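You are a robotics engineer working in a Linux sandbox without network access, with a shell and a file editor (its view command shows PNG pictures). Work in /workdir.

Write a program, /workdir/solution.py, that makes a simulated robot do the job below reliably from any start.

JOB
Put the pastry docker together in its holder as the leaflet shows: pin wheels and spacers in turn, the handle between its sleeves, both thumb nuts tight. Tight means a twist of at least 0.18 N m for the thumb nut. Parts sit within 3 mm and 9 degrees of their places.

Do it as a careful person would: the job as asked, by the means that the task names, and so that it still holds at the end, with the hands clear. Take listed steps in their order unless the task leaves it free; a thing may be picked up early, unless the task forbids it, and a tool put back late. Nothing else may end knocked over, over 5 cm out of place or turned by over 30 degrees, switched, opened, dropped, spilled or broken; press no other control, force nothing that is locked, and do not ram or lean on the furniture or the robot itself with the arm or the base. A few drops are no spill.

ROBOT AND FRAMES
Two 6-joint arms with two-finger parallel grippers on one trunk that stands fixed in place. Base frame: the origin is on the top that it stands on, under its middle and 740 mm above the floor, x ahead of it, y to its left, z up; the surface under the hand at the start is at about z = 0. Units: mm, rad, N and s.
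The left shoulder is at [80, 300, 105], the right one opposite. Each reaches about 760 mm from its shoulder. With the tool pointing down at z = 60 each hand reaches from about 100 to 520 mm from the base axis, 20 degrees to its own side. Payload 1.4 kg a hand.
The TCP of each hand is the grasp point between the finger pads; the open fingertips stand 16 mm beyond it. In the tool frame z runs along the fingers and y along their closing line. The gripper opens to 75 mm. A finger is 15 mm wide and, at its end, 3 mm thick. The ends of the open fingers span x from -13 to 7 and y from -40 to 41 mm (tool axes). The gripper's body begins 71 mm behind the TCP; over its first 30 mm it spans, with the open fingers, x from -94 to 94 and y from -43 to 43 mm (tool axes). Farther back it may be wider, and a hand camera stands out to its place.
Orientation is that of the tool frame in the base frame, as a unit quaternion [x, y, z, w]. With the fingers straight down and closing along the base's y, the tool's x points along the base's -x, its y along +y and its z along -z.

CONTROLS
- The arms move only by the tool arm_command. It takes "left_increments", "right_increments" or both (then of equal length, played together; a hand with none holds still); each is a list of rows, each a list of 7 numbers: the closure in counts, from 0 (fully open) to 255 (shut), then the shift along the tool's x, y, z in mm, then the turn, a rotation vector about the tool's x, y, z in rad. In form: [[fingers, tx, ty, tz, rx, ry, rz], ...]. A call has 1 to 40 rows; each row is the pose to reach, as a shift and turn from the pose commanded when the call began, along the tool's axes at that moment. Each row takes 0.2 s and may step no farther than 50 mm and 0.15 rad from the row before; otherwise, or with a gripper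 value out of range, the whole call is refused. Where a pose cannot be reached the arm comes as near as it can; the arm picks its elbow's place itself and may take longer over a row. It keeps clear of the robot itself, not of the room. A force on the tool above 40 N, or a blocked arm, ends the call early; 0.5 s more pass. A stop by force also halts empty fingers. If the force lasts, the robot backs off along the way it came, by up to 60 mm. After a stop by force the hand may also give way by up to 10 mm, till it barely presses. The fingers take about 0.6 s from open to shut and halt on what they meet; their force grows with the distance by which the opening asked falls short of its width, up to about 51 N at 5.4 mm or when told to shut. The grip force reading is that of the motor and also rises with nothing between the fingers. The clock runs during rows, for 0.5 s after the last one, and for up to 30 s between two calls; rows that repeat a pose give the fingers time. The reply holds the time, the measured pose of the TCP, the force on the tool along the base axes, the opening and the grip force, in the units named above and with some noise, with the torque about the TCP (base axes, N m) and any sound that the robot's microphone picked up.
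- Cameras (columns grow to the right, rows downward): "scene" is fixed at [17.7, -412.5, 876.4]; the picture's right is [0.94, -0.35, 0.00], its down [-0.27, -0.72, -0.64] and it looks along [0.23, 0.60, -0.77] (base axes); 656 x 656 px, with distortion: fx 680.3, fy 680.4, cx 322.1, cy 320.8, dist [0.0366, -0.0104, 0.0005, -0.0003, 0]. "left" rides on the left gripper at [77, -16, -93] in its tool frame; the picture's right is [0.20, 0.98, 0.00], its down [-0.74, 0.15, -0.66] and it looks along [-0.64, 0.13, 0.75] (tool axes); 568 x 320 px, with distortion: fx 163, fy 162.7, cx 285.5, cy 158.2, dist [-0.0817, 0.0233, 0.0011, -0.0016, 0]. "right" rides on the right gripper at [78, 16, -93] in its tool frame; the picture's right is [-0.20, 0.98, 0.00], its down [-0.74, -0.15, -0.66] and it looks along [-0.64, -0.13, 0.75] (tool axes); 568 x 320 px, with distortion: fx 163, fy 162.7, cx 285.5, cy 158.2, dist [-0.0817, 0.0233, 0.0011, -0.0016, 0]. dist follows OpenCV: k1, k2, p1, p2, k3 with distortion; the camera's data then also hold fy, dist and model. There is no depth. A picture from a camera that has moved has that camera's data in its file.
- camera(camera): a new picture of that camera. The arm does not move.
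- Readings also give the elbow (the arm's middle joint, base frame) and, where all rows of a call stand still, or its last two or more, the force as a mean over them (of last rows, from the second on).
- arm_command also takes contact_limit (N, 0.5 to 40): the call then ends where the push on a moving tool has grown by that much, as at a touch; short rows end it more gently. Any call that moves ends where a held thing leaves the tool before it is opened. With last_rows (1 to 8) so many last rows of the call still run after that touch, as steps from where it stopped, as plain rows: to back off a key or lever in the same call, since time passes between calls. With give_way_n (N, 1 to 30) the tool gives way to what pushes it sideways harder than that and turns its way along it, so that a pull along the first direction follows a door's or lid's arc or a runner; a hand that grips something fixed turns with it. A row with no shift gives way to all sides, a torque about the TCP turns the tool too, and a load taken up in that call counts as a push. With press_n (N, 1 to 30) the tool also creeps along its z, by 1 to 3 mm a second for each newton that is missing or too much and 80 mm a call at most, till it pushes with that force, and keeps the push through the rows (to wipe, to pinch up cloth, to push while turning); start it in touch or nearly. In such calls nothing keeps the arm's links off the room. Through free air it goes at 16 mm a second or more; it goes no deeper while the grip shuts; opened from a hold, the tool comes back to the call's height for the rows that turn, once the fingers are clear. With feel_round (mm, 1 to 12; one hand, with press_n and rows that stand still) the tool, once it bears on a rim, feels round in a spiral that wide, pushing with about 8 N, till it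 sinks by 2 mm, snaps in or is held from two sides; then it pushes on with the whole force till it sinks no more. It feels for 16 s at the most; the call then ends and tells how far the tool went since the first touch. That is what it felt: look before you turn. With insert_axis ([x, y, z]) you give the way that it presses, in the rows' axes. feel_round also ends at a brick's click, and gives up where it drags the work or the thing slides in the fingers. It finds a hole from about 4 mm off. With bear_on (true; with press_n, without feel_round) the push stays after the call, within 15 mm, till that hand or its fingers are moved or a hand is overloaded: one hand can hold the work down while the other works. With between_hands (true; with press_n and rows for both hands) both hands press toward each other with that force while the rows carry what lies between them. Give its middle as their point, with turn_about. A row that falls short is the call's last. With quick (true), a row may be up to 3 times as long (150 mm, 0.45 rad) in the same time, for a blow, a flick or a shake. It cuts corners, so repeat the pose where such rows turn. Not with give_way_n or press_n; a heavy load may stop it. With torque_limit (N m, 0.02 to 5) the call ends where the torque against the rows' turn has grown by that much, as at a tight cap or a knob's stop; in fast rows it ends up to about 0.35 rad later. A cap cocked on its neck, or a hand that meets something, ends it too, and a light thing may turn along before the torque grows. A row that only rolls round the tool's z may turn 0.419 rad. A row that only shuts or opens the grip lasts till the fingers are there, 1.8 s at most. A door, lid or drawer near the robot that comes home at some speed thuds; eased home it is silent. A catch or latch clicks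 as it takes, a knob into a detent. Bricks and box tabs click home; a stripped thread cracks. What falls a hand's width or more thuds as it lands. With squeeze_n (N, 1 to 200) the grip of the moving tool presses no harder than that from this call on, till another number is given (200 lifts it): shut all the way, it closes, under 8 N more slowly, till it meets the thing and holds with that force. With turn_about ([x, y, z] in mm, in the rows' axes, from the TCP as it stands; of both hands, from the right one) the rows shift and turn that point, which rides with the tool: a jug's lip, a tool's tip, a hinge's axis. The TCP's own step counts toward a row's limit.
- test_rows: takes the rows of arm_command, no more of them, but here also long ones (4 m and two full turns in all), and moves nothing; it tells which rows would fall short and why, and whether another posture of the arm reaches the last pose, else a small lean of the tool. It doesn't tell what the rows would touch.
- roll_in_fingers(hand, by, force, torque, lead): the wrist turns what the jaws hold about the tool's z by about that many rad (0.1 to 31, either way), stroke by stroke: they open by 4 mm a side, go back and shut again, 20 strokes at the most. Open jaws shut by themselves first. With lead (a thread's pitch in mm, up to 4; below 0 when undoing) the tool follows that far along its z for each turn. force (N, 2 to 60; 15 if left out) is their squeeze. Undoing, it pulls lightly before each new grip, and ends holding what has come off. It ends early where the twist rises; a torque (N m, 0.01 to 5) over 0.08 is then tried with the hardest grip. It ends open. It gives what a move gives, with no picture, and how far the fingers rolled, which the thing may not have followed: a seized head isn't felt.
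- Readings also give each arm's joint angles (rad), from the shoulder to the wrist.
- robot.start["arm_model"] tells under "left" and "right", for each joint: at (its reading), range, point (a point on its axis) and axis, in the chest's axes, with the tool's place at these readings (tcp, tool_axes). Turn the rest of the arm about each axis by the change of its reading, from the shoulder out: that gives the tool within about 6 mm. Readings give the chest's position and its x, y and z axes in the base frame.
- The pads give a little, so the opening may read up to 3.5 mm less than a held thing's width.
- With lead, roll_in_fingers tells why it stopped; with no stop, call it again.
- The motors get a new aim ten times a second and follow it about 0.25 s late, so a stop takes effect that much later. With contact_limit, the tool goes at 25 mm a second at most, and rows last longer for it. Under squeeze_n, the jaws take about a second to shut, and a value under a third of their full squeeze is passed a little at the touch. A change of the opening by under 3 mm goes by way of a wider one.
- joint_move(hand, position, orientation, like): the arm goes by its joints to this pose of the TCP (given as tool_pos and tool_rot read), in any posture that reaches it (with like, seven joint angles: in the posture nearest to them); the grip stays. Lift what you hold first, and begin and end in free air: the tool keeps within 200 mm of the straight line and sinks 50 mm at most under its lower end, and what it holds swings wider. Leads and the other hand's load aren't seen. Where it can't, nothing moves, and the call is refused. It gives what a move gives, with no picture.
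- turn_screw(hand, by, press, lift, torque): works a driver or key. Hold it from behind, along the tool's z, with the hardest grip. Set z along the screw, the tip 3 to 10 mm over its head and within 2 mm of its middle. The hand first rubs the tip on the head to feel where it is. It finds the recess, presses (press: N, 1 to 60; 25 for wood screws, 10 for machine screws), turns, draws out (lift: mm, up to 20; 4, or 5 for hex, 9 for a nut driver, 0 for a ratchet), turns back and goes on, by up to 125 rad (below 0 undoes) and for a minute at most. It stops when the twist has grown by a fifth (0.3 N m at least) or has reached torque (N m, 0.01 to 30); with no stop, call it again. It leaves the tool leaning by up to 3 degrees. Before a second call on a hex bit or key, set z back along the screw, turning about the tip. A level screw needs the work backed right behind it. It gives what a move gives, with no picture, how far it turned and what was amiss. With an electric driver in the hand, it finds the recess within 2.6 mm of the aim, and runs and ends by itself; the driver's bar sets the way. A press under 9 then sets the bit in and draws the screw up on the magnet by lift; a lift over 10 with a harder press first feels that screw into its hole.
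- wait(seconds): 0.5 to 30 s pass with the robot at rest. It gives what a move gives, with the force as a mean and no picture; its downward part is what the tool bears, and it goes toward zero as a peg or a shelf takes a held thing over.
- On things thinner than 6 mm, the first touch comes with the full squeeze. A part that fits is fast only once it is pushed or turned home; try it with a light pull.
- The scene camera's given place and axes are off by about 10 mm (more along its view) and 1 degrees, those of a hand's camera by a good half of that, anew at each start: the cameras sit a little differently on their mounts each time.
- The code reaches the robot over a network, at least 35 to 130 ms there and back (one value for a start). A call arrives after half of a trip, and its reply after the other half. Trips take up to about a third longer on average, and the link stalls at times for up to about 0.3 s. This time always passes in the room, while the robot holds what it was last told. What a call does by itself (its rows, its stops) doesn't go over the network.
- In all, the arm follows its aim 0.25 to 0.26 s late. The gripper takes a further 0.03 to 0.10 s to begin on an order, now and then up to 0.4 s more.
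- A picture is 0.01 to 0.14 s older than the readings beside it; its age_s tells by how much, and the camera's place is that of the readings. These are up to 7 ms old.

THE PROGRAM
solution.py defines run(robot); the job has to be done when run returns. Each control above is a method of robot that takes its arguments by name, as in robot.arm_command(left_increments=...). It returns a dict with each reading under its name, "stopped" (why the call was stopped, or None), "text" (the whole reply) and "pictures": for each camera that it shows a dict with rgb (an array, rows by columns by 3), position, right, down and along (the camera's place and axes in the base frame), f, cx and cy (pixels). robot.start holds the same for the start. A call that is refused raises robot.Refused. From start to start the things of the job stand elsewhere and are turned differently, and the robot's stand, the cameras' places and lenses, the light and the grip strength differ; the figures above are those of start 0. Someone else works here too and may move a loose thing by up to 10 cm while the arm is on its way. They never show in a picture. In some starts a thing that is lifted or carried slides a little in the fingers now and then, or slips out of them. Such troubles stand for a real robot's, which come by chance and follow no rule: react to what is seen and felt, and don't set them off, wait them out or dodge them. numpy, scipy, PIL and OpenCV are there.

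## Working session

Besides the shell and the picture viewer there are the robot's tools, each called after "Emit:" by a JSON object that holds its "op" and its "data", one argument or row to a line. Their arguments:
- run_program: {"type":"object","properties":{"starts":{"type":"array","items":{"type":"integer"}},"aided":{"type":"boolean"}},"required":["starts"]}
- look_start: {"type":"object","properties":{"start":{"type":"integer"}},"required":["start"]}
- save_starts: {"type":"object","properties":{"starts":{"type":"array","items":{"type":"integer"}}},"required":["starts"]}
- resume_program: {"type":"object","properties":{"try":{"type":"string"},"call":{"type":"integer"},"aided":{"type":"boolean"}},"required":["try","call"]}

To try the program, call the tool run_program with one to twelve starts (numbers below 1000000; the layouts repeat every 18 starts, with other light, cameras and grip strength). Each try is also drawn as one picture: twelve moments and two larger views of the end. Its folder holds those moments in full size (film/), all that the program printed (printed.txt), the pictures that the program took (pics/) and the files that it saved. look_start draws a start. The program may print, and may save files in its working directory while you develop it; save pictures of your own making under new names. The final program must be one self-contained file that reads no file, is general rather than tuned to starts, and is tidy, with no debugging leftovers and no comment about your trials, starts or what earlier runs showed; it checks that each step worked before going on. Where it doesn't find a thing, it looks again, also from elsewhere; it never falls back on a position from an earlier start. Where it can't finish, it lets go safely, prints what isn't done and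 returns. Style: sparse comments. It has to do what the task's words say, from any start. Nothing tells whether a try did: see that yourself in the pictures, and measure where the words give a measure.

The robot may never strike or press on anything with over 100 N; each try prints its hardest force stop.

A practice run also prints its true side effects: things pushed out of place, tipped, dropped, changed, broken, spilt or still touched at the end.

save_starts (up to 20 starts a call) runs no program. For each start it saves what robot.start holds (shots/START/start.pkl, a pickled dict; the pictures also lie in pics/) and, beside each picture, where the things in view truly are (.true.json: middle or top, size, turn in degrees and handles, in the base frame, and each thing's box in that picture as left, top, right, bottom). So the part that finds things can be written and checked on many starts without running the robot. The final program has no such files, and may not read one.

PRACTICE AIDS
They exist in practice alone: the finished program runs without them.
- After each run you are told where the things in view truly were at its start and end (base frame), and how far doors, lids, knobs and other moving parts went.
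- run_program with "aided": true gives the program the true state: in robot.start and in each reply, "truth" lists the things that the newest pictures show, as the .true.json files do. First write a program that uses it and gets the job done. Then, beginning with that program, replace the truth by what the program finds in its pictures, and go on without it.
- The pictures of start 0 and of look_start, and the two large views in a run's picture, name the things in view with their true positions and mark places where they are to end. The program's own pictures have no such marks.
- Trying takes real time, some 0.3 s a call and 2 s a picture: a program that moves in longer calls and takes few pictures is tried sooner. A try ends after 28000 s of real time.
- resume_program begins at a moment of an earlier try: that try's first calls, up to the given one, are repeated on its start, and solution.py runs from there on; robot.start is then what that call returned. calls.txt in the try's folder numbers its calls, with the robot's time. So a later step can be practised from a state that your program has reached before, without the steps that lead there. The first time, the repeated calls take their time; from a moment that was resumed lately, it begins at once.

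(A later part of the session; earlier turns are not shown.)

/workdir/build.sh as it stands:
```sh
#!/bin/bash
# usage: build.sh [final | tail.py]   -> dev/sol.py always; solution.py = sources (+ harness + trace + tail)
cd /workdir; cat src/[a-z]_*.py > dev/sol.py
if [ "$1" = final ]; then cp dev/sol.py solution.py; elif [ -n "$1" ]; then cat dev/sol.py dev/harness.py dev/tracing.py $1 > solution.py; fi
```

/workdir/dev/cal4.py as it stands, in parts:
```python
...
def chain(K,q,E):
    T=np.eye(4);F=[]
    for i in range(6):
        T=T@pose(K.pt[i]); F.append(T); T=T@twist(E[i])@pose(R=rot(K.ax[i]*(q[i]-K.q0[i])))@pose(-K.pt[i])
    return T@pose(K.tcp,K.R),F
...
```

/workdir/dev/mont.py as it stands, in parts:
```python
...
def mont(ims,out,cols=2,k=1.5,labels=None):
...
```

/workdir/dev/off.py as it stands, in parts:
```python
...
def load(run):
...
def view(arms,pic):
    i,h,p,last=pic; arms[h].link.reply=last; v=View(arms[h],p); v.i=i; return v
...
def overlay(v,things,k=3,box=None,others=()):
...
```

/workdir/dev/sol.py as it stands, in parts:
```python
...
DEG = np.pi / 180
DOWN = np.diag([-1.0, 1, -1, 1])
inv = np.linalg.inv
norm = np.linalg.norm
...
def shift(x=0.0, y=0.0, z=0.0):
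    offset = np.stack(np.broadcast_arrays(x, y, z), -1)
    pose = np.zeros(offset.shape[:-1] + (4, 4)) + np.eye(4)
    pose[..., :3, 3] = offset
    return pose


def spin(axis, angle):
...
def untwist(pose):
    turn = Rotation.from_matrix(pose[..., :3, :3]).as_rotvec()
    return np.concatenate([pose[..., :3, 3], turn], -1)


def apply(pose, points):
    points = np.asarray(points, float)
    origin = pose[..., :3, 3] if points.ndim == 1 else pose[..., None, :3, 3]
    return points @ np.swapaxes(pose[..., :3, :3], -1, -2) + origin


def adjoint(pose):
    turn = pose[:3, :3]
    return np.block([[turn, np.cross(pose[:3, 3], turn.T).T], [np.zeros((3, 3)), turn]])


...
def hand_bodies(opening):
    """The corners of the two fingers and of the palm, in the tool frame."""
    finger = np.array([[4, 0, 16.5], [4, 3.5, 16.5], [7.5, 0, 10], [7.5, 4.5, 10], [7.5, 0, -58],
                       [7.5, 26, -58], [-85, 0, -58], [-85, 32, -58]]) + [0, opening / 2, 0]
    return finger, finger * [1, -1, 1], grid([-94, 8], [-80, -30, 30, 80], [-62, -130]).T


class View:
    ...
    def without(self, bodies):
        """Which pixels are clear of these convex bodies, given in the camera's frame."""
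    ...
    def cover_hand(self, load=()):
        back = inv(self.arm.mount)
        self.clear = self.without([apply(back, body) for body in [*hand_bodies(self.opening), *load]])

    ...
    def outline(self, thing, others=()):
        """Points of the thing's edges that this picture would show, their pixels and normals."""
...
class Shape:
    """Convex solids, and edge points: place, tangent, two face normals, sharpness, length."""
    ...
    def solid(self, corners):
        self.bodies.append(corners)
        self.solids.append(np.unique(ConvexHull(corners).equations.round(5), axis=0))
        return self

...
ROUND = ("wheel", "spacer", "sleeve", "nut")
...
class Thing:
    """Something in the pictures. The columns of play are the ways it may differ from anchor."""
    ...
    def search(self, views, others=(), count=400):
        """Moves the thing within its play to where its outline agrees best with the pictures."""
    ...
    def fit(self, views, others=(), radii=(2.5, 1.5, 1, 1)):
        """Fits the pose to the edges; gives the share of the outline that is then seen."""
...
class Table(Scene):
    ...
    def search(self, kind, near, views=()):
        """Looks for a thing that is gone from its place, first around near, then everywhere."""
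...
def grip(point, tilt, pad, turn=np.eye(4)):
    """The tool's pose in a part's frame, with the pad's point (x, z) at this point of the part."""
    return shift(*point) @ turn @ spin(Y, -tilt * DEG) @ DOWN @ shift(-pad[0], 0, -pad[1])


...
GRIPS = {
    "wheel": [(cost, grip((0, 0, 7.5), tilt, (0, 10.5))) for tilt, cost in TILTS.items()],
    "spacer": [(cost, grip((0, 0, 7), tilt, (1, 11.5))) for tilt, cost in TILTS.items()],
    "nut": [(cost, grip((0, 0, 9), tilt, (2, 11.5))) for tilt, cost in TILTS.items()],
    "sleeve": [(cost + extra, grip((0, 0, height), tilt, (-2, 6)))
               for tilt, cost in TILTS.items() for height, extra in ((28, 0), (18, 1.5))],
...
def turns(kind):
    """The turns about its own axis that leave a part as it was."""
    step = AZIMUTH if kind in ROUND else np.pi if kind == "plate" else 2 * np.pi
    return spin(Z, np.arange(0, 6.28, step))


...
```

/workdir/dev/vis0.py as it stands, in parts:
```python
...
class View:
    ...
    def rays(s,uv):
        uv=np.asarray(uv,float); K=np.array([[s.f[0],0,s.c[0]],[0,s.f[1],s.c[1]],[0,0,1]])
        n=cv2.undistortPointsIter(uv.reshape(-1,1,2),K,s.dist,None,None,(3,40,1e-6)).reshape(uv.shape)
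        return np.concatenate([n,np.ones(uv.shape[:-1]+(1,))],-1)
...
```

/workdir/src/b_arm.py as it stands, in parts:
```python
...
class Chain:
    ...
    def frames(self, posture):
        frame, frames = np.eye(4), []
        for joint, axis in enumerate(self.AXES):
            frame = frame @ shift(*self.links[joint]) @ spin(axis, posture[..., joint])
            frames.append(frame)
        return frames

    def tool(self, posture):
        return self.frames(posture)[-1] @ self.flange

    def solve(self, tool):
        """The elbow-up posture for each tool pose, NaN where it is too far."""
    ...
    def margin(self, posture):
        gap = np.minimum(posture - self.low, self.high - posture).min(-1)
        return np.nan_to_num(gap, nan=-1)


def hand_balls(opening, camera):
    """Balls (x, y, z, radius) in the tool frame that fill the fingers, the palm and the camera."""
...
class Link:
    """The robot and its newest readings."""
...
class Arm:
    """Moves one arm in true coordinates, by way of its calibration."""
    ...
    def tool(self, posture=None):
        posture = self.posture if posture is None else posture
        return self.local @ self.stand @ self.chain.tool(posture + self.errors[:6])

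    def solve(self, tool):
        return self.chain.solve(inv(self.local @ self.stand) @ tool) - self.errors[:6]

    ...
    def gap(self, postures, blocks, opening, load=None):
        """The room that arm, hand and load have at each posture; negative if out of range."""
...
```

```bash
cd /workdir; cat > dev/lk.py <<'E'
"""lk.py RUN.start k crop calls...: pictures of looks with the fitted outlines"""
from off import *
def getlooks(run):
    r,arms,pics,_=load(run); LK={l['call']:l for l in pickle.load(open(r.dir+'/looks.pkl','rb'))}
    return r,arms,{p[0]:p for p in pics},LK
def mkview(arms,P,LK,c):
    v=view(arms,P[c]); l=LK[c]; a=v.arm
    a.errors[11:]=untwist(inv(a.drawn_mount)@l['mount']); v.pose=l['pose']; v.cover_hand(); return v,l
if __name__=='__main__':
    r,arms,P,LK=getlooks(sys.argv[1]); k=int(sys.argv[2]); rad=int(sys.argv[3]); ims=[]
    for c in map(int,sys.argv[4:]):
        v,l=mkview(arms,P,LK,c); T=[Thing(kk,p,None) for kk,p,lm in l['things']]
        if l['load']: T.append(Thing(l['load'][0],l['tool']@l['load'][1],None))
        box=(apply(l['tool'],[0,0,10.]),rad) if rad else None
        ims+=[overlay(v,[],k,box),overlay(v,T,k,box,T)]
    mont(ims,'/workdir/v/a.png',4 if rad else 2,1)
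E
cd dev; python3 lk.py 25.12 4 55 385 388 664 492 357 468
```

```text
(no output)
```

View /workdir/v/a.png

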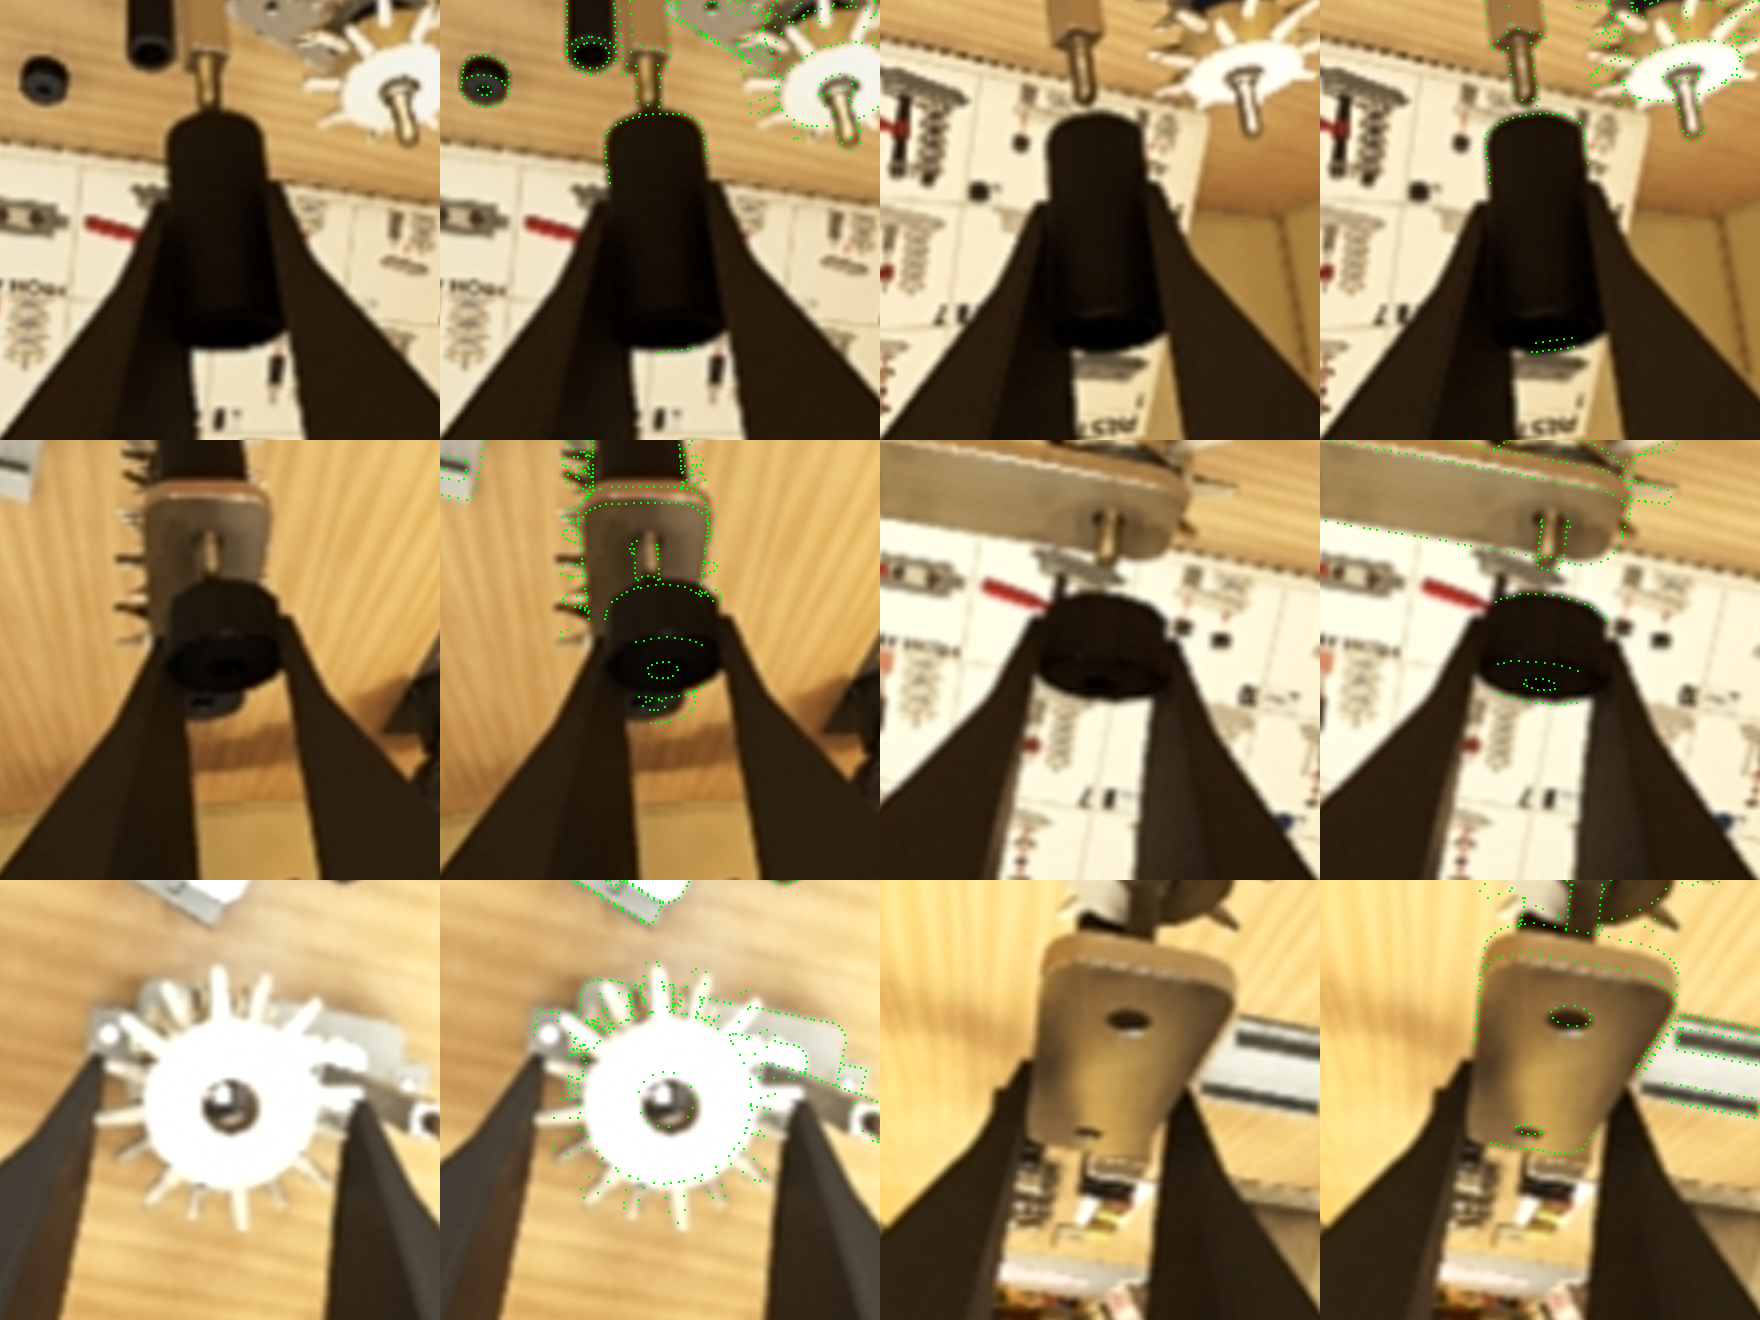

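```bash
cd /workdir; cat > dev/r3.py <<'E'
@logged
def run(robot):
    link=Link(robot); arms=[Arm(link,s) for s in ('left','right')]; rs=np.random.default_rng(1); out=[]
    while len(out)<260:
        a=arms[len(out)%4==3]; ch=a.chain
        sw,tilt,lean,roll,z=rs.uniform(-100,80)*a.outward,rs.uniform(-30,55),rs.uniform(-35,35),rs.uniform(-112,112),rs.choice([20,20,20,60,120,180])
        T=[shift(*ch.base[:2])@spin(Z,sw*DEG)@shift(r,0,z)@spin(Y,-tilt*DEG)@spin(X,lean*DEG)@spin(Z,roll*DEG)@DOWN for r in np.arange(300,60,-8.)]
        Q=ch.solve(np.array(T)); ok=np.logical_and.accumulate(ch.margin(Q)>0.03)
        hb=hand_balls(40,a.drawn_mount[:3,3])
        if ok.sum()<8 or (apply(T[0],hb[:,:3])[:,2]-hb[:,3]).min()<0: continue
        Q=Q[ok]; way=np.vstack([np.linspace(a.posture,Q[0],6)[1:-1],Q])
        rows=[[120,*m] for m in untwist(inv(a.read_pose)@ch.tool(way)).tolist()]
        try: r=robot.test_rows(**{a.side+'_increments':rows})
        except robot.Refused as e: r={'text':'REFUSED %s'%e}
        out.append((a.side,way,r['text']))
        if len(out)<5: print(len(way),r['text'][:700])
    pickle.dump(out,open('rays.pkl','wb'))
E
./build.sh dev/r3.py
```

```text
(no output)
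```

Emit:
{"op": "run_program", "data": {
  "starts": [1]
}}

```text
start 1: the program ran to its end; ended at 32 s after 260 calls; force stops 0; side effects: none; picture: runs/026_start1/film.png
truly, at the start (base frame, mm): docker frame middle [328.0, -9.0, 24.0], turned -161.0 degrees; pin wheel middle [170.0, 414.0, 7.0], turned 74.0 degrees; spacer ring middle [149.0, 240.0, 6.0], turned 79.0 degrees; pin wheel middle [116.0, 559.0, 7.0], turned 140.0 degrees; spacer ring middle [391.0, 267.0, 6.0], turned 27.0 degrees; pin wheel middle [219.0, 640.0, 7.0], turned 109.0 degrees; spacer ring middle [248.0, 437.0, 6.0], turned -106.0 degrees; pin wheel middle [209.0, 558.0, 7.0], turned -179.0 degrees; spacer ring middle [369.0, 475.0, 6.0], turned -102.0 degrees; pin wheel middle [346.0, 555.0, 7.0], turned 82.0 degrees; long sleeve middle [259.0, 163.0, 24.0], turned 127.0 degrees; long sleeve middle [436.0, 216.0, 24.0], turned -137.0 degrees; docker handle middle [119.0, 45.0, 12.0], turned -59.0 degrees; cheek plate middle [324.0, 399.0, 16.0], turned -77.0 degrees; thumb nut middle [289.0, 298.0, 7.0], turned 69.0 degrees; thumb nut middle [378.0, 208.0, 7.0], turned 64.0 degrees
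truly, at the end (base frame, mm): docker frame middle [328.0, -9.0, 24.0], turned -161.0 degrees; pin wheel middle [170.0, 414.0, 7.0], turned 74.0 degrees; spacer ring middle [149.0, 240.0, 6.0], turned 79.0 degrees; pin wheel middle [116.0, 559.0, 7.0], turned 140.0 degrees; spacer ring middle [391.0, 267.0, 6.0], turned 27.0 degrees; pin wheel middle [219.0, 640.0, 7.0], turned 109.0 degrees; spacer ring middle [248.0, 437.0, 6.0], turned -106.0 degrees; pin wheel middle [209.0, 558.0, 7.0], turned -179.0 degrees; spacer ring middle [369.0, 475.0, 6.0], turned -102.0 degrees; pin wheel middle [346.0, 555.0, 7.0], turned 82.0 degrees; long sleeve middle [259.0, 163.0, 24.0], turned 127.0 degrees; long sleeve middle [436.0, 216.0, 24.0], turned -137.0 degrees; docker handle middle [119.0, 45.0, 12.0], turned -59.0 degrees; cheek plate middle [324.0, 399.0, 16.0], turned -77.0 degrees; thumb nut middle [289.0, 298.0, 7.0], turned 69.0 degrees; thumb nut middle [378.0, 208.0, 7.0], turned 64.0 degrees
32 left hand would fall short: row 17, 18, 19, 20, 21, 22, 23, 24, 25, 26, 27, 28, 29, 30, 31, 32 (row 17: the arm would meet the robot's body; short by 4.0 mm and 0.0 rad; no clear posture reaches the last pose from here)
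30 every row is in reach
34 left hand would fall short: row 25, 26, 27, 28, 29, 30, 31, 32, 33, 34 (row 25: the arm would meet the robot's body; short by 8.0 mm and 0.0 rad; no clear posture reaches the last pose from here)
34 right hand would fall short: row 26, 27, 28, 29, 30, 31, 32, 33, 34 (row 26: the arm would meet the robot's body; short by 7.0 mm and 0.0 rad; no clear posture reaches the last pose from here)
```

```bash
cd /workdir/dev; cat > t24.py <<'E'
from off import *
import re
r,arms,_,_=load('26.1'); R=pickle.load(open(r.dir+'/rays.pkl','rb'))
good=[];edge=[]
for side,way,t in R:
    a=arms[side]
    if 'every row' in t: good+=[(side,q) for q in way[4:]]; continue
    m=re.search(r'\(row (\d+): ([^;]*); short by ([\d.]+)',t)
    if not m or 'body' not in m.group(2): print(t[:200]); continue
    i=int(m.group(1))-1
    if i<5: continue
    good+=[(side,q) for q in way[4:i]]
    s=min(float(m.group(3))/8,1); edge.append((side,way[i]*(1-s)+way[i-1]*s))
print(len(good),len(edge)); pickle.dump((good,edge),open('/tmp/edge.pkl','wb'))
for side,q in edge[::3]:
    a=arms[side]; T=a.chain.tool(q); F=a.chain.frames(q); b=a.chain.base
    hb=hand_balls(40,a.drawn_mount[:3,3]); P=apply(T,hb[:,:3]); rr=norm(P[:,:2]-b[:2],axis=1)-hb[:,3]; k=rr.argmin()
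    print(side[0],np.degrees(q).round(),'tcp r %.0f z %.0f'%(norm(T[:2,3]-b[:2]),T[2,3]),'gap %.0f'%a.gap(q[None],[],40)[0],'nearest',hb[k].round(),'r %.0f z %.0f'%(rr[k],P[k,2]))
print(a.chain.links,a.chain.flange[:3,3])
E
python3 t24.py
```

```text
right hand would fall short: row 5, 6, 7, 8, 9, 10, 11, 12, 13, 14, 15, 16, 17, 18, 19, 20, 21, 22, 23, 24 (row 5: joint 6 at its end (1 is at the shoulder); short by 40.0 mm and 1.937 rad; no clear p
left hand would fall short: row 5, 6, 7, 8, 9, 10, 11, 12, 13, 14, 15, 16, 17, 18, 19, 20, 21, 22, 23, 24, 25, 26 (row 5: joint 4 at its end (1 is at the shoulder); short by 53.0 mm and 3.264 rad; ano
left hand would fall short: row 5, 6, 7, 8, 9, 10, 11, 12, 13, 14, 15, 16, 17, 18, 19, 20, 21, 22, 23, 24, 25, 26 (row 5: joint 6 at its end (1 is at the shoulder); short by 29.0 mm and 1.728 rad; no 
left hand would fall short: row 5, 6, 7, 8, 9, 10, 11, 12, 13, 14, 15, 16, 17, 18, 19, 20, 21, 22, 23, 24, 25, 26, 27, 28 (row 5: joint 6 at its end (1 is at the shoulder); short by 47.0 mm and 2.339 
right hand would fall short: row 5, 6, 7, 8, 9, 10, 11, 12, 13, 14, 15, 16, 17, 18, 19, 20, 21, 22, 23, 24 (row 5: joint 4 at its end (1 is at the shoulder); short by 50.0 mm and 3.124 rad; another po
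4887 177
l [-12. -40.  71. -70. -14.   2.] tcp r 208 z 20 gap 9 nearest [ 82. -15. -99.  21.] r 64 z 48
l [-48. -27.  55. -27.  22. -37.] tcp r 136 z 60 gap 16 nearest [ 82. -15. -99.  21.] r 69 z 168
r [  6. -50.  67. -29. -55. -61.] tcp r 146 z 60 gap -6 nearest [ 84.  18. -99.  21.] r 49 z 45
r [  9.  -5.  54. -26.   4. -12.] tcp r 75 z 20 gap -10 nearest [ 84.  18. -99.  21.] r 42 z 143
l [-15. -32.  63. -57.  -7.  11.] tcp r 188 z 20 gap 4 nearest [ 82. -15. -99.  21.] r 65 z 78
l [ 48. -45.  50. -13. -38.   1.] tcp r 124 z 120 gap 0 nearest [ 82. -15. -99.  21.] r 40 z 196
l [ 71. -14.  58. -38. -21.  51.] tcp r 152 z 20 gap 36 nearest [ -4.  34. -75.  11.] r 102 z 84
l [-51. -14.  55. -38. -11.  58.] tcp r 164 z 20 gap 50 nearest [ -6.  33. -57.  13.] r 118 z 72
l [ 33. -18.  53. -25.  23. -55.] tcp r 151 z 60 gap 32 nearest [ -4. -34. -75.  11.] r 99 z 123
l [-28.  -1.  49. -29.  12. -24.] tcp r 122 z 20 gap 4 nearest [ 82. -15. -99.  21.] r 62 z 142
l [ 46. -12.  61. -32. -22.  52.] tcp r 127 z 20 gap 15 nearest [ -6.  33. -57.  13.] r 78 z 68
r [-41. -31.  60. -37. -17. -54.] tcp r 136 z 20 gap 21 nearest [ -4. -34. -75.  11.] r 90 z 94
l [-66. -26.  65. -59.  50. -19.] tcp r 204 z 60 gap 3 nearest [ 82. -15. -99.  21.] r 63 z 101
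l [ 67.  -7.  48. -29.   6.  55.] tcp r 139 z 20 gap 46 nearest [ -6.  33. -57.  13.] r 114 z 83
l [ -8. -58.  51. -19. -14.  56.] tcp r 132 z 120 gap 14 nearest [ -44.    0. -140.   32.] r 43 z 245
l [-30. -17.  46. -29.  14. -18.] tcp r 155 z 60 gap 2 nearest [ 82. -15. -99.  21.] r 52 z 158
r [ 29. -39.  55. -17. -24. -44.] tcp r 87 z 60 gap -5 nearest [ 84.  18. -99.  21.] r 50 z 121
r [-91. -19.  54. -39.   1. -58.] tcp r 164 z 20 gap 49 nearest [ -4. -34. -75.  11.] r 119 z 93
l [ 31. -31.  60. -32.   4.  77.] tcp r 132 z 20 gap 17 nearest [ -6.  33. -57.  13.] r 85 z 76
l [-65. -22.  56. -56.   4.  -8.] tcp r 203 z 20 gap 2 nearest [ 82. -15. -99.  21.] r 69 z 83
l [-18. -25.  57. -27.  11.  95.] tcp r 129 z 20 gap 18 nearest [-40.  33. -57.  13.] r 86 z 86
r [-11. -20.  52. -44.  36.   6.] tcp r 195 z 60 gap -3 nearest [ 84.  18. -99.  21.] r 61 z 125
l [ 51. -23.  56. -30. -11. -66.] tcp r 124 z 20 gap 18 nearest [ -6. -33. -57.  13.] r 86 z 81
l [ 23. -14.  57. -28.  -9.  24.] tcp r 88 z 20 gap 5 nearest [ 82. -15. -99.  21.] r 63 z 140
r [-12.   3.  50. -22.  -5.  46.] tcp r 92 z 20 gap 9 nearest [ 3. 22. 14.  2.] r 64 z 17
r [-52. -12.  57. -31.  17. -40.] tcp r 119 z 20 gap 16 nearest [ -6. -33. -57.  13.] r 80 z 69
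l [  6. -24.  58. -52.  39. -13.] tcp r 204 z 60 gap -2 nearest [ 82. -15. -99.  21.] r 63 z 108
l [ 50. -20.  57. -37.  36.  73.] tcp r 164 z 20 gap 44 nearest [ -4.  34. -75.  11.] r 112 z 88
l [ 29. -14.  49. -41.  38.   3.] tcp r 196 z 60 gap -4 nearest [ 82. -15. -99.  21.] r 64 z 118
r [-74. -11.  42. -21.   4.  12.] tcp r 124 z 60 gap -20 nearest [ 84.  18. -99.  21.] r 37 z 173
l [ 11. -44.  60. -17. -49.  32.] tcp r 151 z 120 gap 15 nearest [ -44.    0. -140.   32.] r 61 z 195
r [ 10. -27.  51. -37.  -9.  22.] tcp r 171 z 60 gap -5 nearest [ 84.  18. -99.  21.] r 52 z 136
l [  96.  -60.   71.  -44.  -37. -108.] tcp r 192 z 60 gap 17 nearest [ -44.    0. -140.   32.] r 64 z 168
l [ 51. -49.  44. -13.   7.  64.] tcp r 116 z 120 gap 15 nearest [ -4.  34. -75.  11.] r 54 z 185
l [-53. -19.  54. -35.  -4. -39.] tcp r 132 z 20 gap 3 nearest [ 82. -15. -99.  21.] r 65 z 117
l [  7.  -1.  56. -26. -15.  10.] tcp r 73 z 20 gap -12 nearest [ 82. -15. -99.  21.] r 42 z 148
r [-29. -24.  60. -33.  11. -32.] tcp r 113 z 20 gap 9 nearest [ -6. -33. -57.  13.] r 77 z 70
l [  9.   1.  48. -26.  -1.   8.] tcp r 97 z 20 gap -11 nearest [ 82. -15. -99.  21.] r 50 z 143
r [  5. -15.  63. -36.  27. -39.] tcp r 132 z 20 gap 15 nearest [ -4. -34. -75.  11.] r 76 z 76
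l [-58. -21.  63. -74. -29. -20.] tcp r 244 z 20 gap 46 nearest [ 82. -15. -99.  21.] r 101 z 44
l [-37.  -9.  58. -31.  19. -29.] tcp r 108 z 20 gap 3 nearest [ 82. -15. -99.  21.] r 54 z 142
l [ 89. -18.  54. -41.  -3.  49.] tcp r 168 z 20 gap 54 nearest [ -4.  34. -75.  11.] r 124 z 92
l [123. -22.  58. -33. -32.  47.] tcp r 164 z 60 gap 33 nearest [ -4.  34. -75.  11.] r 99 z 111
l [-76. -27.  39.  -5.  10. -34.] tcp r 104 z 120 gap 13 nearest [ 82. -15. -99.  21.] r 52 z 232
l [ 75. -23.  47. -19.  17.  98.] tcp r 152 z 60 gap 39 nearest [-23.  33. -57.  13.] r 108 z 122
l [-110.  -61.   79.  -60.   36.  -56.] tcp r 196 z 60 gap 13 nearest [ -44.    0. -140.   32.] r 75 z 145
l [ 37. -34.  63. -45. -25. -54.] tcp r 162 z 20 gap 21 nearest [ 82. -15. -99.  21.] r 78 z 66
l [-30. -59.  71. -40.   6.  31.] tcp r 129 z 20 gap -5 nearest [ 82. -15. -99.  21.] r 56 z 72
l [ 42. -11.  54. -21. -31.   7.] tcp r 114 z 60 gap -5 nearest [ 82. -15. -99.  21.] r 47 z 181
l [ -8. -27.  58. -32. -16. -62.] tcp r 124 z 20 gap 14 nearest [ -4. -34. -75.  11.] r 83 z 97
l [-57. -15.  55. -22.  26. -55.] tcp r 140 z 60 gap 21 nearest [-23. -33. -57.  13.] r 88 z 97
l [-38. -29.  73. -89. -25.   2.] tcp r 249 z 20 gap 45 nearest [ 82. -15. -99.  21.] r 100 z 30
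l [-30. -21.  51. -45. -35. -23.] tcp r 203 z 60 gap -2 nearest [ 82. -15. -99.  21.] r 68 z 107
l [ 16. -31.  61. -33.  -0.  31.] tcp r 104 z 20 gap 3 nearest [ 82. -15. -99.  21.] r 65 z 116
l [105. -34.  49. -32. -46. -10.] tcp r 180 z 120 gap -0 nearest [ 82. -15. -99.  21.] r 37 z 162
r [ 33.   1.  45. -29.  -7.  18.] tcp r 132 z 20 gap -1 nearest [ 84.  18. -99.  21.] r 62 z 140
r [-27. -45.  46. -31. -10.  -6.] tcp r 164 z 120 gap -8 nearest [ 84.  18. -99.  21.] r 28 z 160
r [ -43.  -30.   60.  -29.  -15. -111.] tcp r 144 z 20 gap 15 nearest [-68. -34. -75.  11.] r 83 z 106
l [-122.  -45.   54.  -16.   43.  -17.] tcp r 138 z 120 gap 2 nearest [ 82. -15. -99.  21.] r 47 z 190
[[ 60.2 300.   64. ]
 [ 20.    0.   40.9]
 [  0.    0.  264.1]
 [245.    0.   60. ]
 [  0.    0.  -73.9]
 [  0.    0.    0. ]] [ -44.1   -0.  -166.3]
```

```bash
cd /workdir/dev; cat > t25.py <<'E'
from off import *
from scipy.optimize import least_squares
r,arms,_,_=load('26.1'); good,edge=pickle.load(open('/tmp/edge.pkl','rb'))
def prep(S):
    T=[];U=[];C=[]
    for s,q in S:
        ch=arms[s].chain; m=inv(shift(*ch.base[:2])); T.append(m@ch.tool(q)); U.append(apply(m@ch.frames(q)[1],np.outer(np.linspace(0,.75,7),ch.links[2]))); C.append(arms[s].drawn_mount[:3,3])
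    return np.array(T),np.array(U),np.array(C)
T,U,C=prep(edge)
hb=hand_balls(40,np.array([78,0,-93.]))[:-5]
def pts(p,T,C):
    a,b,z0,z1=p[:4]
    box=np.array([[x,y,z,0] for x in np.linspace(-94,a,7) for y in np.linspace(-b,b,5) for z in (z0,z1)])
    B=np.vstack([hb,box]); P=apply(T,B[:,:3]); cam=np.einsum('nij,nj->ni',T[:,:3,:3],C+[5,0,-6])+T[:,:3,3]
    return np.concatenate([P,cam[:,None]],1),np.r_[B[:,3],21]
def sd(P,R,blk): 
    x,y,top,rad,l,w=blk; al=np.abs(P[...,0]-x)-l; ac=np.abs(P[...,1]-y)-w
    side=np.hypot(np.maximum(al,0),np.maximum(ac,0))+np.minimum(np.maximum(al,ac),0)-rad
    return (np.hypot(np.maximum(side,0),np.maximum(P[...,2]-top,0))+np.minimum(np.maximum(side,P[...,2]-top),0)-R).min(1)
def gap(p,T,U,C):
    P,R=pts(p,T,C)
    return np.stack([sd(P,R,(0,0,p[4],p[5],0,0)),sd(P,R,(0,0,p[6],p[7],36,100)),(norm(P[:,:,None]-U[:,None],axis=-1)-R[:,None]-p[8]).min((1,2))])
for p0 in ([90,43,-71,-101,130,55,20,15,45],[10,90,-71,-101,130,55,20,15,45],[60,60,-71,-101,130,55,20,15,45]):
    s=least_squares(lambda p:np.r_[gap(p,T,U,C).min(0),(p-p0)*.03],np.array(p0,float),loss='soft_l1',f_scale=4,diff_step=1e-3)
    g=gap(s.x,T,U,C); print(s.x,np.percentile(g.min(0),[0,5,25,50,75,95,100]),np.bincount(g.argmin(0)))
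    for i in np.argsort(-g.min(0))[:6]: print('   ',np.degrees(edge[i][1]).round(),g[:,i])
E
python3 t25.py
```

```text
[ 10.2  64.8 -41.7 -76.2 130.4  50.   60.    3.9  43.3] [-14.8  -9.4  -3.1  -0.3   3.1   9.6 113.7] [ 11  63 103]
    [-86. -11.  26. -19.  19. 115.] [122.9 120.1 113.7]
    [-79. -36.  53. -26. -21. -90.] [29.4 21.  18.8]
    [-60.  -9.  43. -23. -14.  30.] [49.3 18.6 36.6]
    [-43. -27.  37.  -6.  -0. -38.] [30.5 54.  17.9]
    [ 75. -23.  47. -19.  17.  98.] [38.2 17.9 25.2]
    [102.  -0.  40. -20. -18.  25.] [53.7 15.9 41.2]
[  11.2   69.   -55.7 -104.5  133.1   55.8   43.1   13.2   42.2] [-16.7 -11.7  -3.9  -0.    3.8  11.2 111.2] [46 46 85]
    [-86. -11.  26. -19.  19. 115.] [115.  138.5 111.2]
    [-43. -27.  37.  -6.  -0. -38.] [24.4 65.6 20.1]
    [ 89. -18.  54. -41.  -3.  49.] [39.6 19.  34.2]
    [-79. -36.  53. -26. -21. -90.] [22.3 19.8 16.3]
    [-91. -19.  54. -39.   1. -58.] [34.2 15.  29.6]
    [-76. -27.  39.  -5.  10. -34.] [20.7 60.8 14.3]
[ 10.2  64.8 -41.7 -76.2 130.4  50.   60.    3.9  43.3] [-14.8  -9.4  -3.1  -0.3   3.1   9.6 113.7] [ 11  63 103]
    [-86. -11.  26. -19.  19. 115.] [122.9 120.1 113.7]
    [-79. -36.  53. -26. -21. -90.] [29.4 21.  18.8]
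    [-60.  -9.  43. -23. -14.  30.] [49.3 18.6 36.6]
    [-43. -27.  37.  -6.  -0. -38.] [30.5 54.  17.9]
    [ 75. -23.  47. -19.  17.  98.] [38.2 17.9 25.2]
    [102.  -0.  40. -20. -18.  25.] [53.7 15.9 41.2]
```

```bash
cd /workdir/dev; cat >> t25.py <<'E'
print('open hand')
hb=hand_balls(75,np.array([78,0,-93.]))[:-5]
for p0 in ([7,40,-71,-101,130,55,20,15,45],[30,40,-71,-101,130,55,20,15,45]):
    s=least_squares(lambda p:np.r_[gap(p,T,U,C).min(0),(p-p0)*.03],np.array(p0,float),loss='soft_l1',f_scale=4,diff_step=1e-3)
    g=gap(s.x,T,U,C); print(s.x,np.percentile(g.min(0),[0,5,25,50,75,95,100]),np.bincount(g.argmin(0)))
    for i in np.argsort(-g.min(0))[:10]: print('   ',np.degrees(edge[i][1]).round(),g[:,i])
for p in ([7,10,-75,-76,130,55,20,15,50],[7,10,-75,-76,135,62,50,20,52],[7,10,-75,-76,135,65,45,25,54]):
    g=gap(np.array(p,float),T,U,C); print(p,np.percentile(g.min(0),[0,5,25,50,75,90,95,98]),np.bincount(g.argmin(0)))
for i in np.argsort(-g.min(0))[:16]: print('   ',np.degrees(edge[i][1]).round(),g[:,i])
E
python3 t25.py | sed -n '/open hand/,$p'
```

```text
open hand
[  11.4   64.3  -63.2 -100.9  130.    42.5   60.4    2.9   44.3] [-15.2 -11.1  -3.3   0.1   3.    6.3 113.5] [  2  59 116]
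    [-86. -11.  26. -19.  19. 115.] [134.7 122.4 113.5]
    [ 21. -49.  72. -68. -39.  -9.] [17.8 20.6 14.9]
    [ 89. -18.  54. -41.  -3.  49.] [56.7 11.2 35.4]
    [-66. -26.  65. -59.  50. -19.] [20.4 30.   8.7]
    [-12. -40.  71. -70. -14.   2.] [21.6  7.8 23.1]
    [-77. -34.  70. -74.  27.  30.] [68.   7.3 66.9]
    [-81. -31.  63. -64.  47.  45.] [68.9  7.3 60.1]
    [-54. -55.  47. -17.  -7. -56.] [17.6 34.9  6.6]
    [-43. -27.  37.  -6.  -0. -38.] [26.8 47.8  6.3]
    [-83. -20.  50. -36.  25. -18.] [17.  24.5  6.3]
[ -30.4   66.9  -77.3 -103.8  130.    48.    55.3    4.3   46.5] [-16.8 -11.7  -3.9   0.5   3.7   8.3 108.5] [  9  61 107]
    [-86. -11.  26. -19.  19. 115.] [130.3 124.5 108.5]
    [ 21. -49.  72. -68. -39.  -9.] [12.3 19.2 12.7]
    [-82. -73.  75. -54.   0. -40.] [23.7 11.8 21. ]
    [ 89. -18.  54. -41.  -3.  49.] [63.2 11.3 49.7]
    [-29. -24.  60. -33.  11. -32.] [18.3 18.3 10.2]
    [-44. -22.  59. -33.  12. -35.] [18.5  9.9 10.3]
    [-37. -25.  59. -29.  34.  87.] [20.4 20.2  9.7]
    [ 36. -66.  55. -28. -19. -69.] [19.1 70.   9.2]
    [-100.  -17.   62.  -50.   52.  -20.] [13.  12.9  8.5]
    [ -8. -27.  58. -32. -16. -62.] [22.  29.9  8.3]
[7, 10, -75, -76, 130, 55, 20, 15, 50] [-20.3 -16.4  -6.7  -2.    4.   10.7  16.7  21. ] [ 18  43 116]
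[7, 10, -75, -76, 135, 62, 50, 20, 52] [-26.2 -21.3 -12.9  -7.7  -3.5   0.6   2.3   4.2] [28 66 83]
[7, 10, -75, -76, 135, 65, 45, 25, 54] [-29.2 -24.3 -15.2  -9.2  -4.2  -1.3   0.7   2.6] [32 64 81]
    [-86. -11.  26. -19.  19. 115.] [112.6 112.  107.2]
    [-82. -73.  75. -54.   0. -40.] [ 6.6  3.8 13.5]
    [  96.  -60.   71.  -44.  -37. -108.] [13.1  3.6 12.9]
    [-22. -37.  63. -35.   5.  80.] [3.2 4.3 3.2]
    [-37. -25.  59. -29.  34.  87.] [3.3 2.  2.2]
    [-55. -37.  63. -35.  23.  57.] [3.  9.8 1.9]
    [ 36. -66.  55. -28. -19. -69.] [ 1.4 70.   1.7]
    [-29. -24.  60. -33.  11. -32.] [1.2 4.  2.7]
    [ -8. -27.  58. -32. -16. -62.] [ 5.  12.7  0.8]
    [ 75. -23.  47. -19.  17.  98.] [25.4  0.7 18.4]
    [-11. -32.  58. -30. -26.  32.] [4.  1.1 0.3]
    [ 31. -31.  60. -32.   4.  77.] [2.1 5.9 0.3]
    [ 37. -34.  63. -45. -25. -54.] [12.8  0.2 16.8]
    [-15. -32.  63. -57.  -7.  11.] [ 0.  12.5  0.1]
    [-35. -52.  59. -31.   3.  34.] [ 1.8 27.9 -0.5]
    [-57. -15.  55. -22.  26. -55.] [ 5.3 13.6 -0.6]
```

```bash
cd /workdir/dev; cat > t26.py <<'E'
from lk import *
def trials(v,load):
    close=copy.copy(v); close.pose,close.clear=v.arm.mount,v.without([])
    hand=Thing(None,shift(),None); hand.shape=Shape()
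    for b in hand_bodies(v.opening): hand.shape.solid(b)
    pads,own=adjoint(inv(load.pose)@shift(z=9)),np.eye(6)[:,5:]
    spins={"wheel":0.15,"nut":0.03,"spacer":1e-3,"sleeve":1e-3}; out=[]
    for slide,pivot in ((1.5,0.04),(5,0.2)):
        play=np.hstack([pads*[slide,0.4,slide,0.015,pivot,0.015],own*spins.get(load.kind,0)])
        t=Thing(load.kind,load.pose,play); t.search([close],[hand],1200); t.support=t.fit([close],[hand]); t.n=len(close.outline(t,[hand])); out.append(t)
    return out
def nominal(kind,pose):
    best=None
    for c,g in GRIPS[kind]:
        for w in (spin(Z,np.arange(0,6.28,.02)) if kind in ROUND else turns(kind)):
            p=inv(w@g); e=untwist(inv(p)@pose); d=norm(e[:3])+norm(e[3:])*40
            if best is None or d<best[0]: best=d,p,g
    return best[1]
if __name__=='__main__':
  for run in sys.argv[1:]:
    r,arms,P,LK=getlooks(run)
    for c,l in LK.items():
        if not l['load']: continue
        v,l=mkview(arms,P,LK,c); kind,pose=l['load']; n=nominal(kind,pose)
        if c in (385,388) and run=='25.12': n=inv(spin(Z,0)@grip((0,0,28),24,(-2,6)))
        s=''
        for t in trials(v,Thing(kind,n,None)):
            e=untwist(inv(n)@t.pose); s+=' | %.2f n%d %s %s'%(t.support,t.n,n[:3,:3]@e[:3],np.degrees(n[:3,:3]@e[3:]).round())
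        print(run,c,kind,'tilt %.0f'%np.degrees(np.arctan2(-n[0,2],-n[2,2])),s)
E
python3 t26.py 25.12 25.1
```

```text
25.12 97 nut tilt 16  | 0.59 n80 [-0.5 -0.2  1.9] [0. 0. 0.] | 0.64 n77 [-1.6 -0.5  3.4] [ 0. -1.  0.]
25.12 114 frame tilt -57  | 0.68 n160 [-0.3 -0.4  1.6] [0. 0. 0.] | 0.69 n160 [-0.4 -0.4  1.6] [0. 0. 0.]
25.12 141 wheel tilt 24  | 0.67 n160 [-1.8 -0.3  0.8] [-0.  2.  0.] | 0.69 n160 [-2.7 -0.6  2.1] [-1.  2.  0.]
25.12 165 spacer tilt 24  | 0.57 n65 [-1.6 -0.2  0.5] [-0.  1.  0.] | 0.59 n65 [-2.9 -0.4  2.5] [ 0.  0. -0.]
25.12 190 wheel tilt 24  | 0.69 n160 [0.4 0.1 1. ] [0. 1. 1.] | 0.69 n160 [-0.2  0.1  1.8] [0. 1. 1.]
25.12 218 spacer tilt 24  | 0.66 n75 [0.2 0.1 1.3] [ 0.  1. -0.] | 0.66 n74 [-0.5  0.2  2.5] [ 0.  2. -0.]
25.12 245 wheel tilt 24  | 0.68 n160 [-1.9  0.   0.2] [ 1.  0. -0.] | 0.70 n160 [-2.9  0.1  1.3] [ 0. -0. -0.]
25.12 270 spacer tilt 24  | 0.55 n61 [-2.   0.   0.2] [-0.  2.  0.] | 0.59 n60 [-3.  -0.2  1.6] [-0.  3.  0.]
25.12 299 wheel tilt 24  | 0.68 n159 [0.6 0.2 1.1] [ 1.  1. -0.] | 0.66 n160 [0.3 0.1 1.4] [ 1.  1. -0.]
25.12 329 spacer tilt 40  | 0.66 n61 [-0.6  0.1  0.3] [-0.  3.  0.] | 0.62 n62 [-1.  0.  1.] [-0.  3.  0.]
25.12 357 wheel tilt -28  | 0.69 n160 [ 1.2 -0.1  0.6] [-1. -1.  0.] | 0.70 n159 [ 1.1 -0.1  0.6] [-1. -1.  0.]
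25.12 385 sleeve tilt 24  | 0.43 n115 [-1.3 -0.4 -0.3] [ 0. -0. -0.] | 0.65 n87 [ 0.9 -0.2 -1.7] [ 0. 11. -0.]
25.12 388 sleeve tilt 24  | 0.46 n114 [-1.3 -0.4 -0.4] [ 0.  1. -0.] | 0.68 n84 [ 1.6 -0.  -2.6] [-0. 14.  0.]
25.12 412 handle tilt 20  | 0.87 n148 [ 2.   0.6 -1.3] [-0. -0. -1.] | 0.87 n148 [ 2.1  0.6 -1.3] [-0.  0. -1.]
25.12 440 sleeve tilt 24  | 0.58 n103 [1.9 0.1 0.1] [-0.  0.  0.] | 0.58 n103 [ 2.1  0.  -0.1] [-0.  1.  0.]
25.12 468 plate tilt 32  | 0.82 n137 [ 2.2 -0.1 -0.6] [ 0.  0. -0.] | 0.86 n136 [ 2.4 -0.1 -1. ] [ 0.  0. -0.]
25.12 492 nut tilt 32  | 0.59 n74 [-2.   0.  -1.1] [ 0.  1. -0.] | 0.59 n71 [-2.3  0.1 -0.7] [0. 1. 0.]
25.12 503 nut tilt 32  | 0.64 n73 [-2.3  0.1 -0.4] [-0.  1. -0.] | 0.66 n74 [-3.5  0.2  1.1] [-0. -0.  0.]
25.12 664 nut tilt 24  | 0.52 n74 [-0.9 -0.1  0.9] [-0.  1.  0.] | 0.55 n76 [-1.8 -0.3  2.2] [0. 0. 0.]
25.1 112 sleeve tilt 24  | 0.60 n104 [ 0.   0.1 -0.4] [-0.  1.  0.] | 0.69 n71 [ 2.6 -0.  -2.7] [ 0. 11. -0.]
25.1 129 nut tilt 24  | 0.62 n86 [-0.3  0.3 -0.1] [-0.  1. -0.] | 0.62 n86 [-0.3  0.3 -0. ] [ 0.  1. -0.]
25.1 149 frame tilt -64  | 0.71 n159 [ 1.   0.2 -1.1] [ 0. -0. -0.] | 0.56 n159 [-4.3  0.3  1.7] [ 0.  0. -1.]
25.1 165 frame tilt 28  | 0.77 n160 [0.4 0.1 0.2] [0. 0. 0.] | 0.79 n160 [0.4 0.1 0.2] [ 0. -0.  0.]
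25.1 187 wheel tilt 32  | 0.78 n160 [-0.1  0.2  0.3] [-0.  0. -0.] | 0.77 n160 [-0.2  0.2  0.4] [-0.  0. -0.]
25.1 213 spacer tilt 32  | 0.66 n66 [-1.1  0.2 -0.3] [ 0.  1. -0.] | 0.60 n65 [-1.   0.2 -0.5] [ 0.  2. -0.]
25.1 237 wheel tilt 32  | 0.74 n160 [-0.2  0.4  0.2] [-0.  0. -0.] | 0.78 n159 [-0.4  0.2  0.4] [ 0.  0. -0.]
25.1 266 spacer tilt 32  | 0.65 n65 [-0.6  0.2 -0. ] [-0.  1.  0.] | 0.63 n66 [-0.6  0.2  0.1] [-0.  1.  0.]
25.1 291 wheel tilt 32  | 0.75 n159 [ 0.5  0.2 -0.1] [-0.  1. -0.] | 0.75 n160 [ 0.8  0.2 -0.4] [-0.  1. -0.]
25.1 317 spacer tilt 32  | 0.64 n65 [-0.6  0.2 -0. ] [ 0.  1. -0.] | 0.59 n65 [ 0.2  0.2 -1.1] [ 0.  3. -0.]
25.1 345 wheel tilt 32  | 0.68 n159 [ 0.5  0.  -0.3] [0. 0. 0.] | 0.64 n159 [ 1.2  0.  -1. ] [0. 1. 1.]
```

```bash
cd /workdir/dev; cat > t27.py <<'E'
from t26 import *
ims=[]
for run,cs in (('25.12',(385,440)),('25.1',(112,))):
    r,arms,P,LK=getlooks(run)
    for c in cs:
        v,l=mkview(arms,P,LK,c); kind,pose=l['load']; n=nominal(kind,pose)
        if c==385: n=inv(grip((0,0,28),24,(-2,6)))
        T=trials(v,Thing(kind,n,None)); v.pose=v.arm.mount; v.clear=v.without([]); v.rgb=(255*(v.rgb/255.)**.45)
        hand=Thing(None,shift(),None); hand.shape=Shape()
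        for b in hand_bodies(v.opening): hand.shape.solid(b)
        box=([0,0,5.],42)
        ims+=[overlay(v,[],5,box),overlay(v,[Thing(kind,n,None)],5,box)]+[overlay(v,[t],5,box,[hand]) for t in T]
mont(ims,'/workdir/v/a.png',4,1)
E
python3 t27.py
```

```text
(no output)
```

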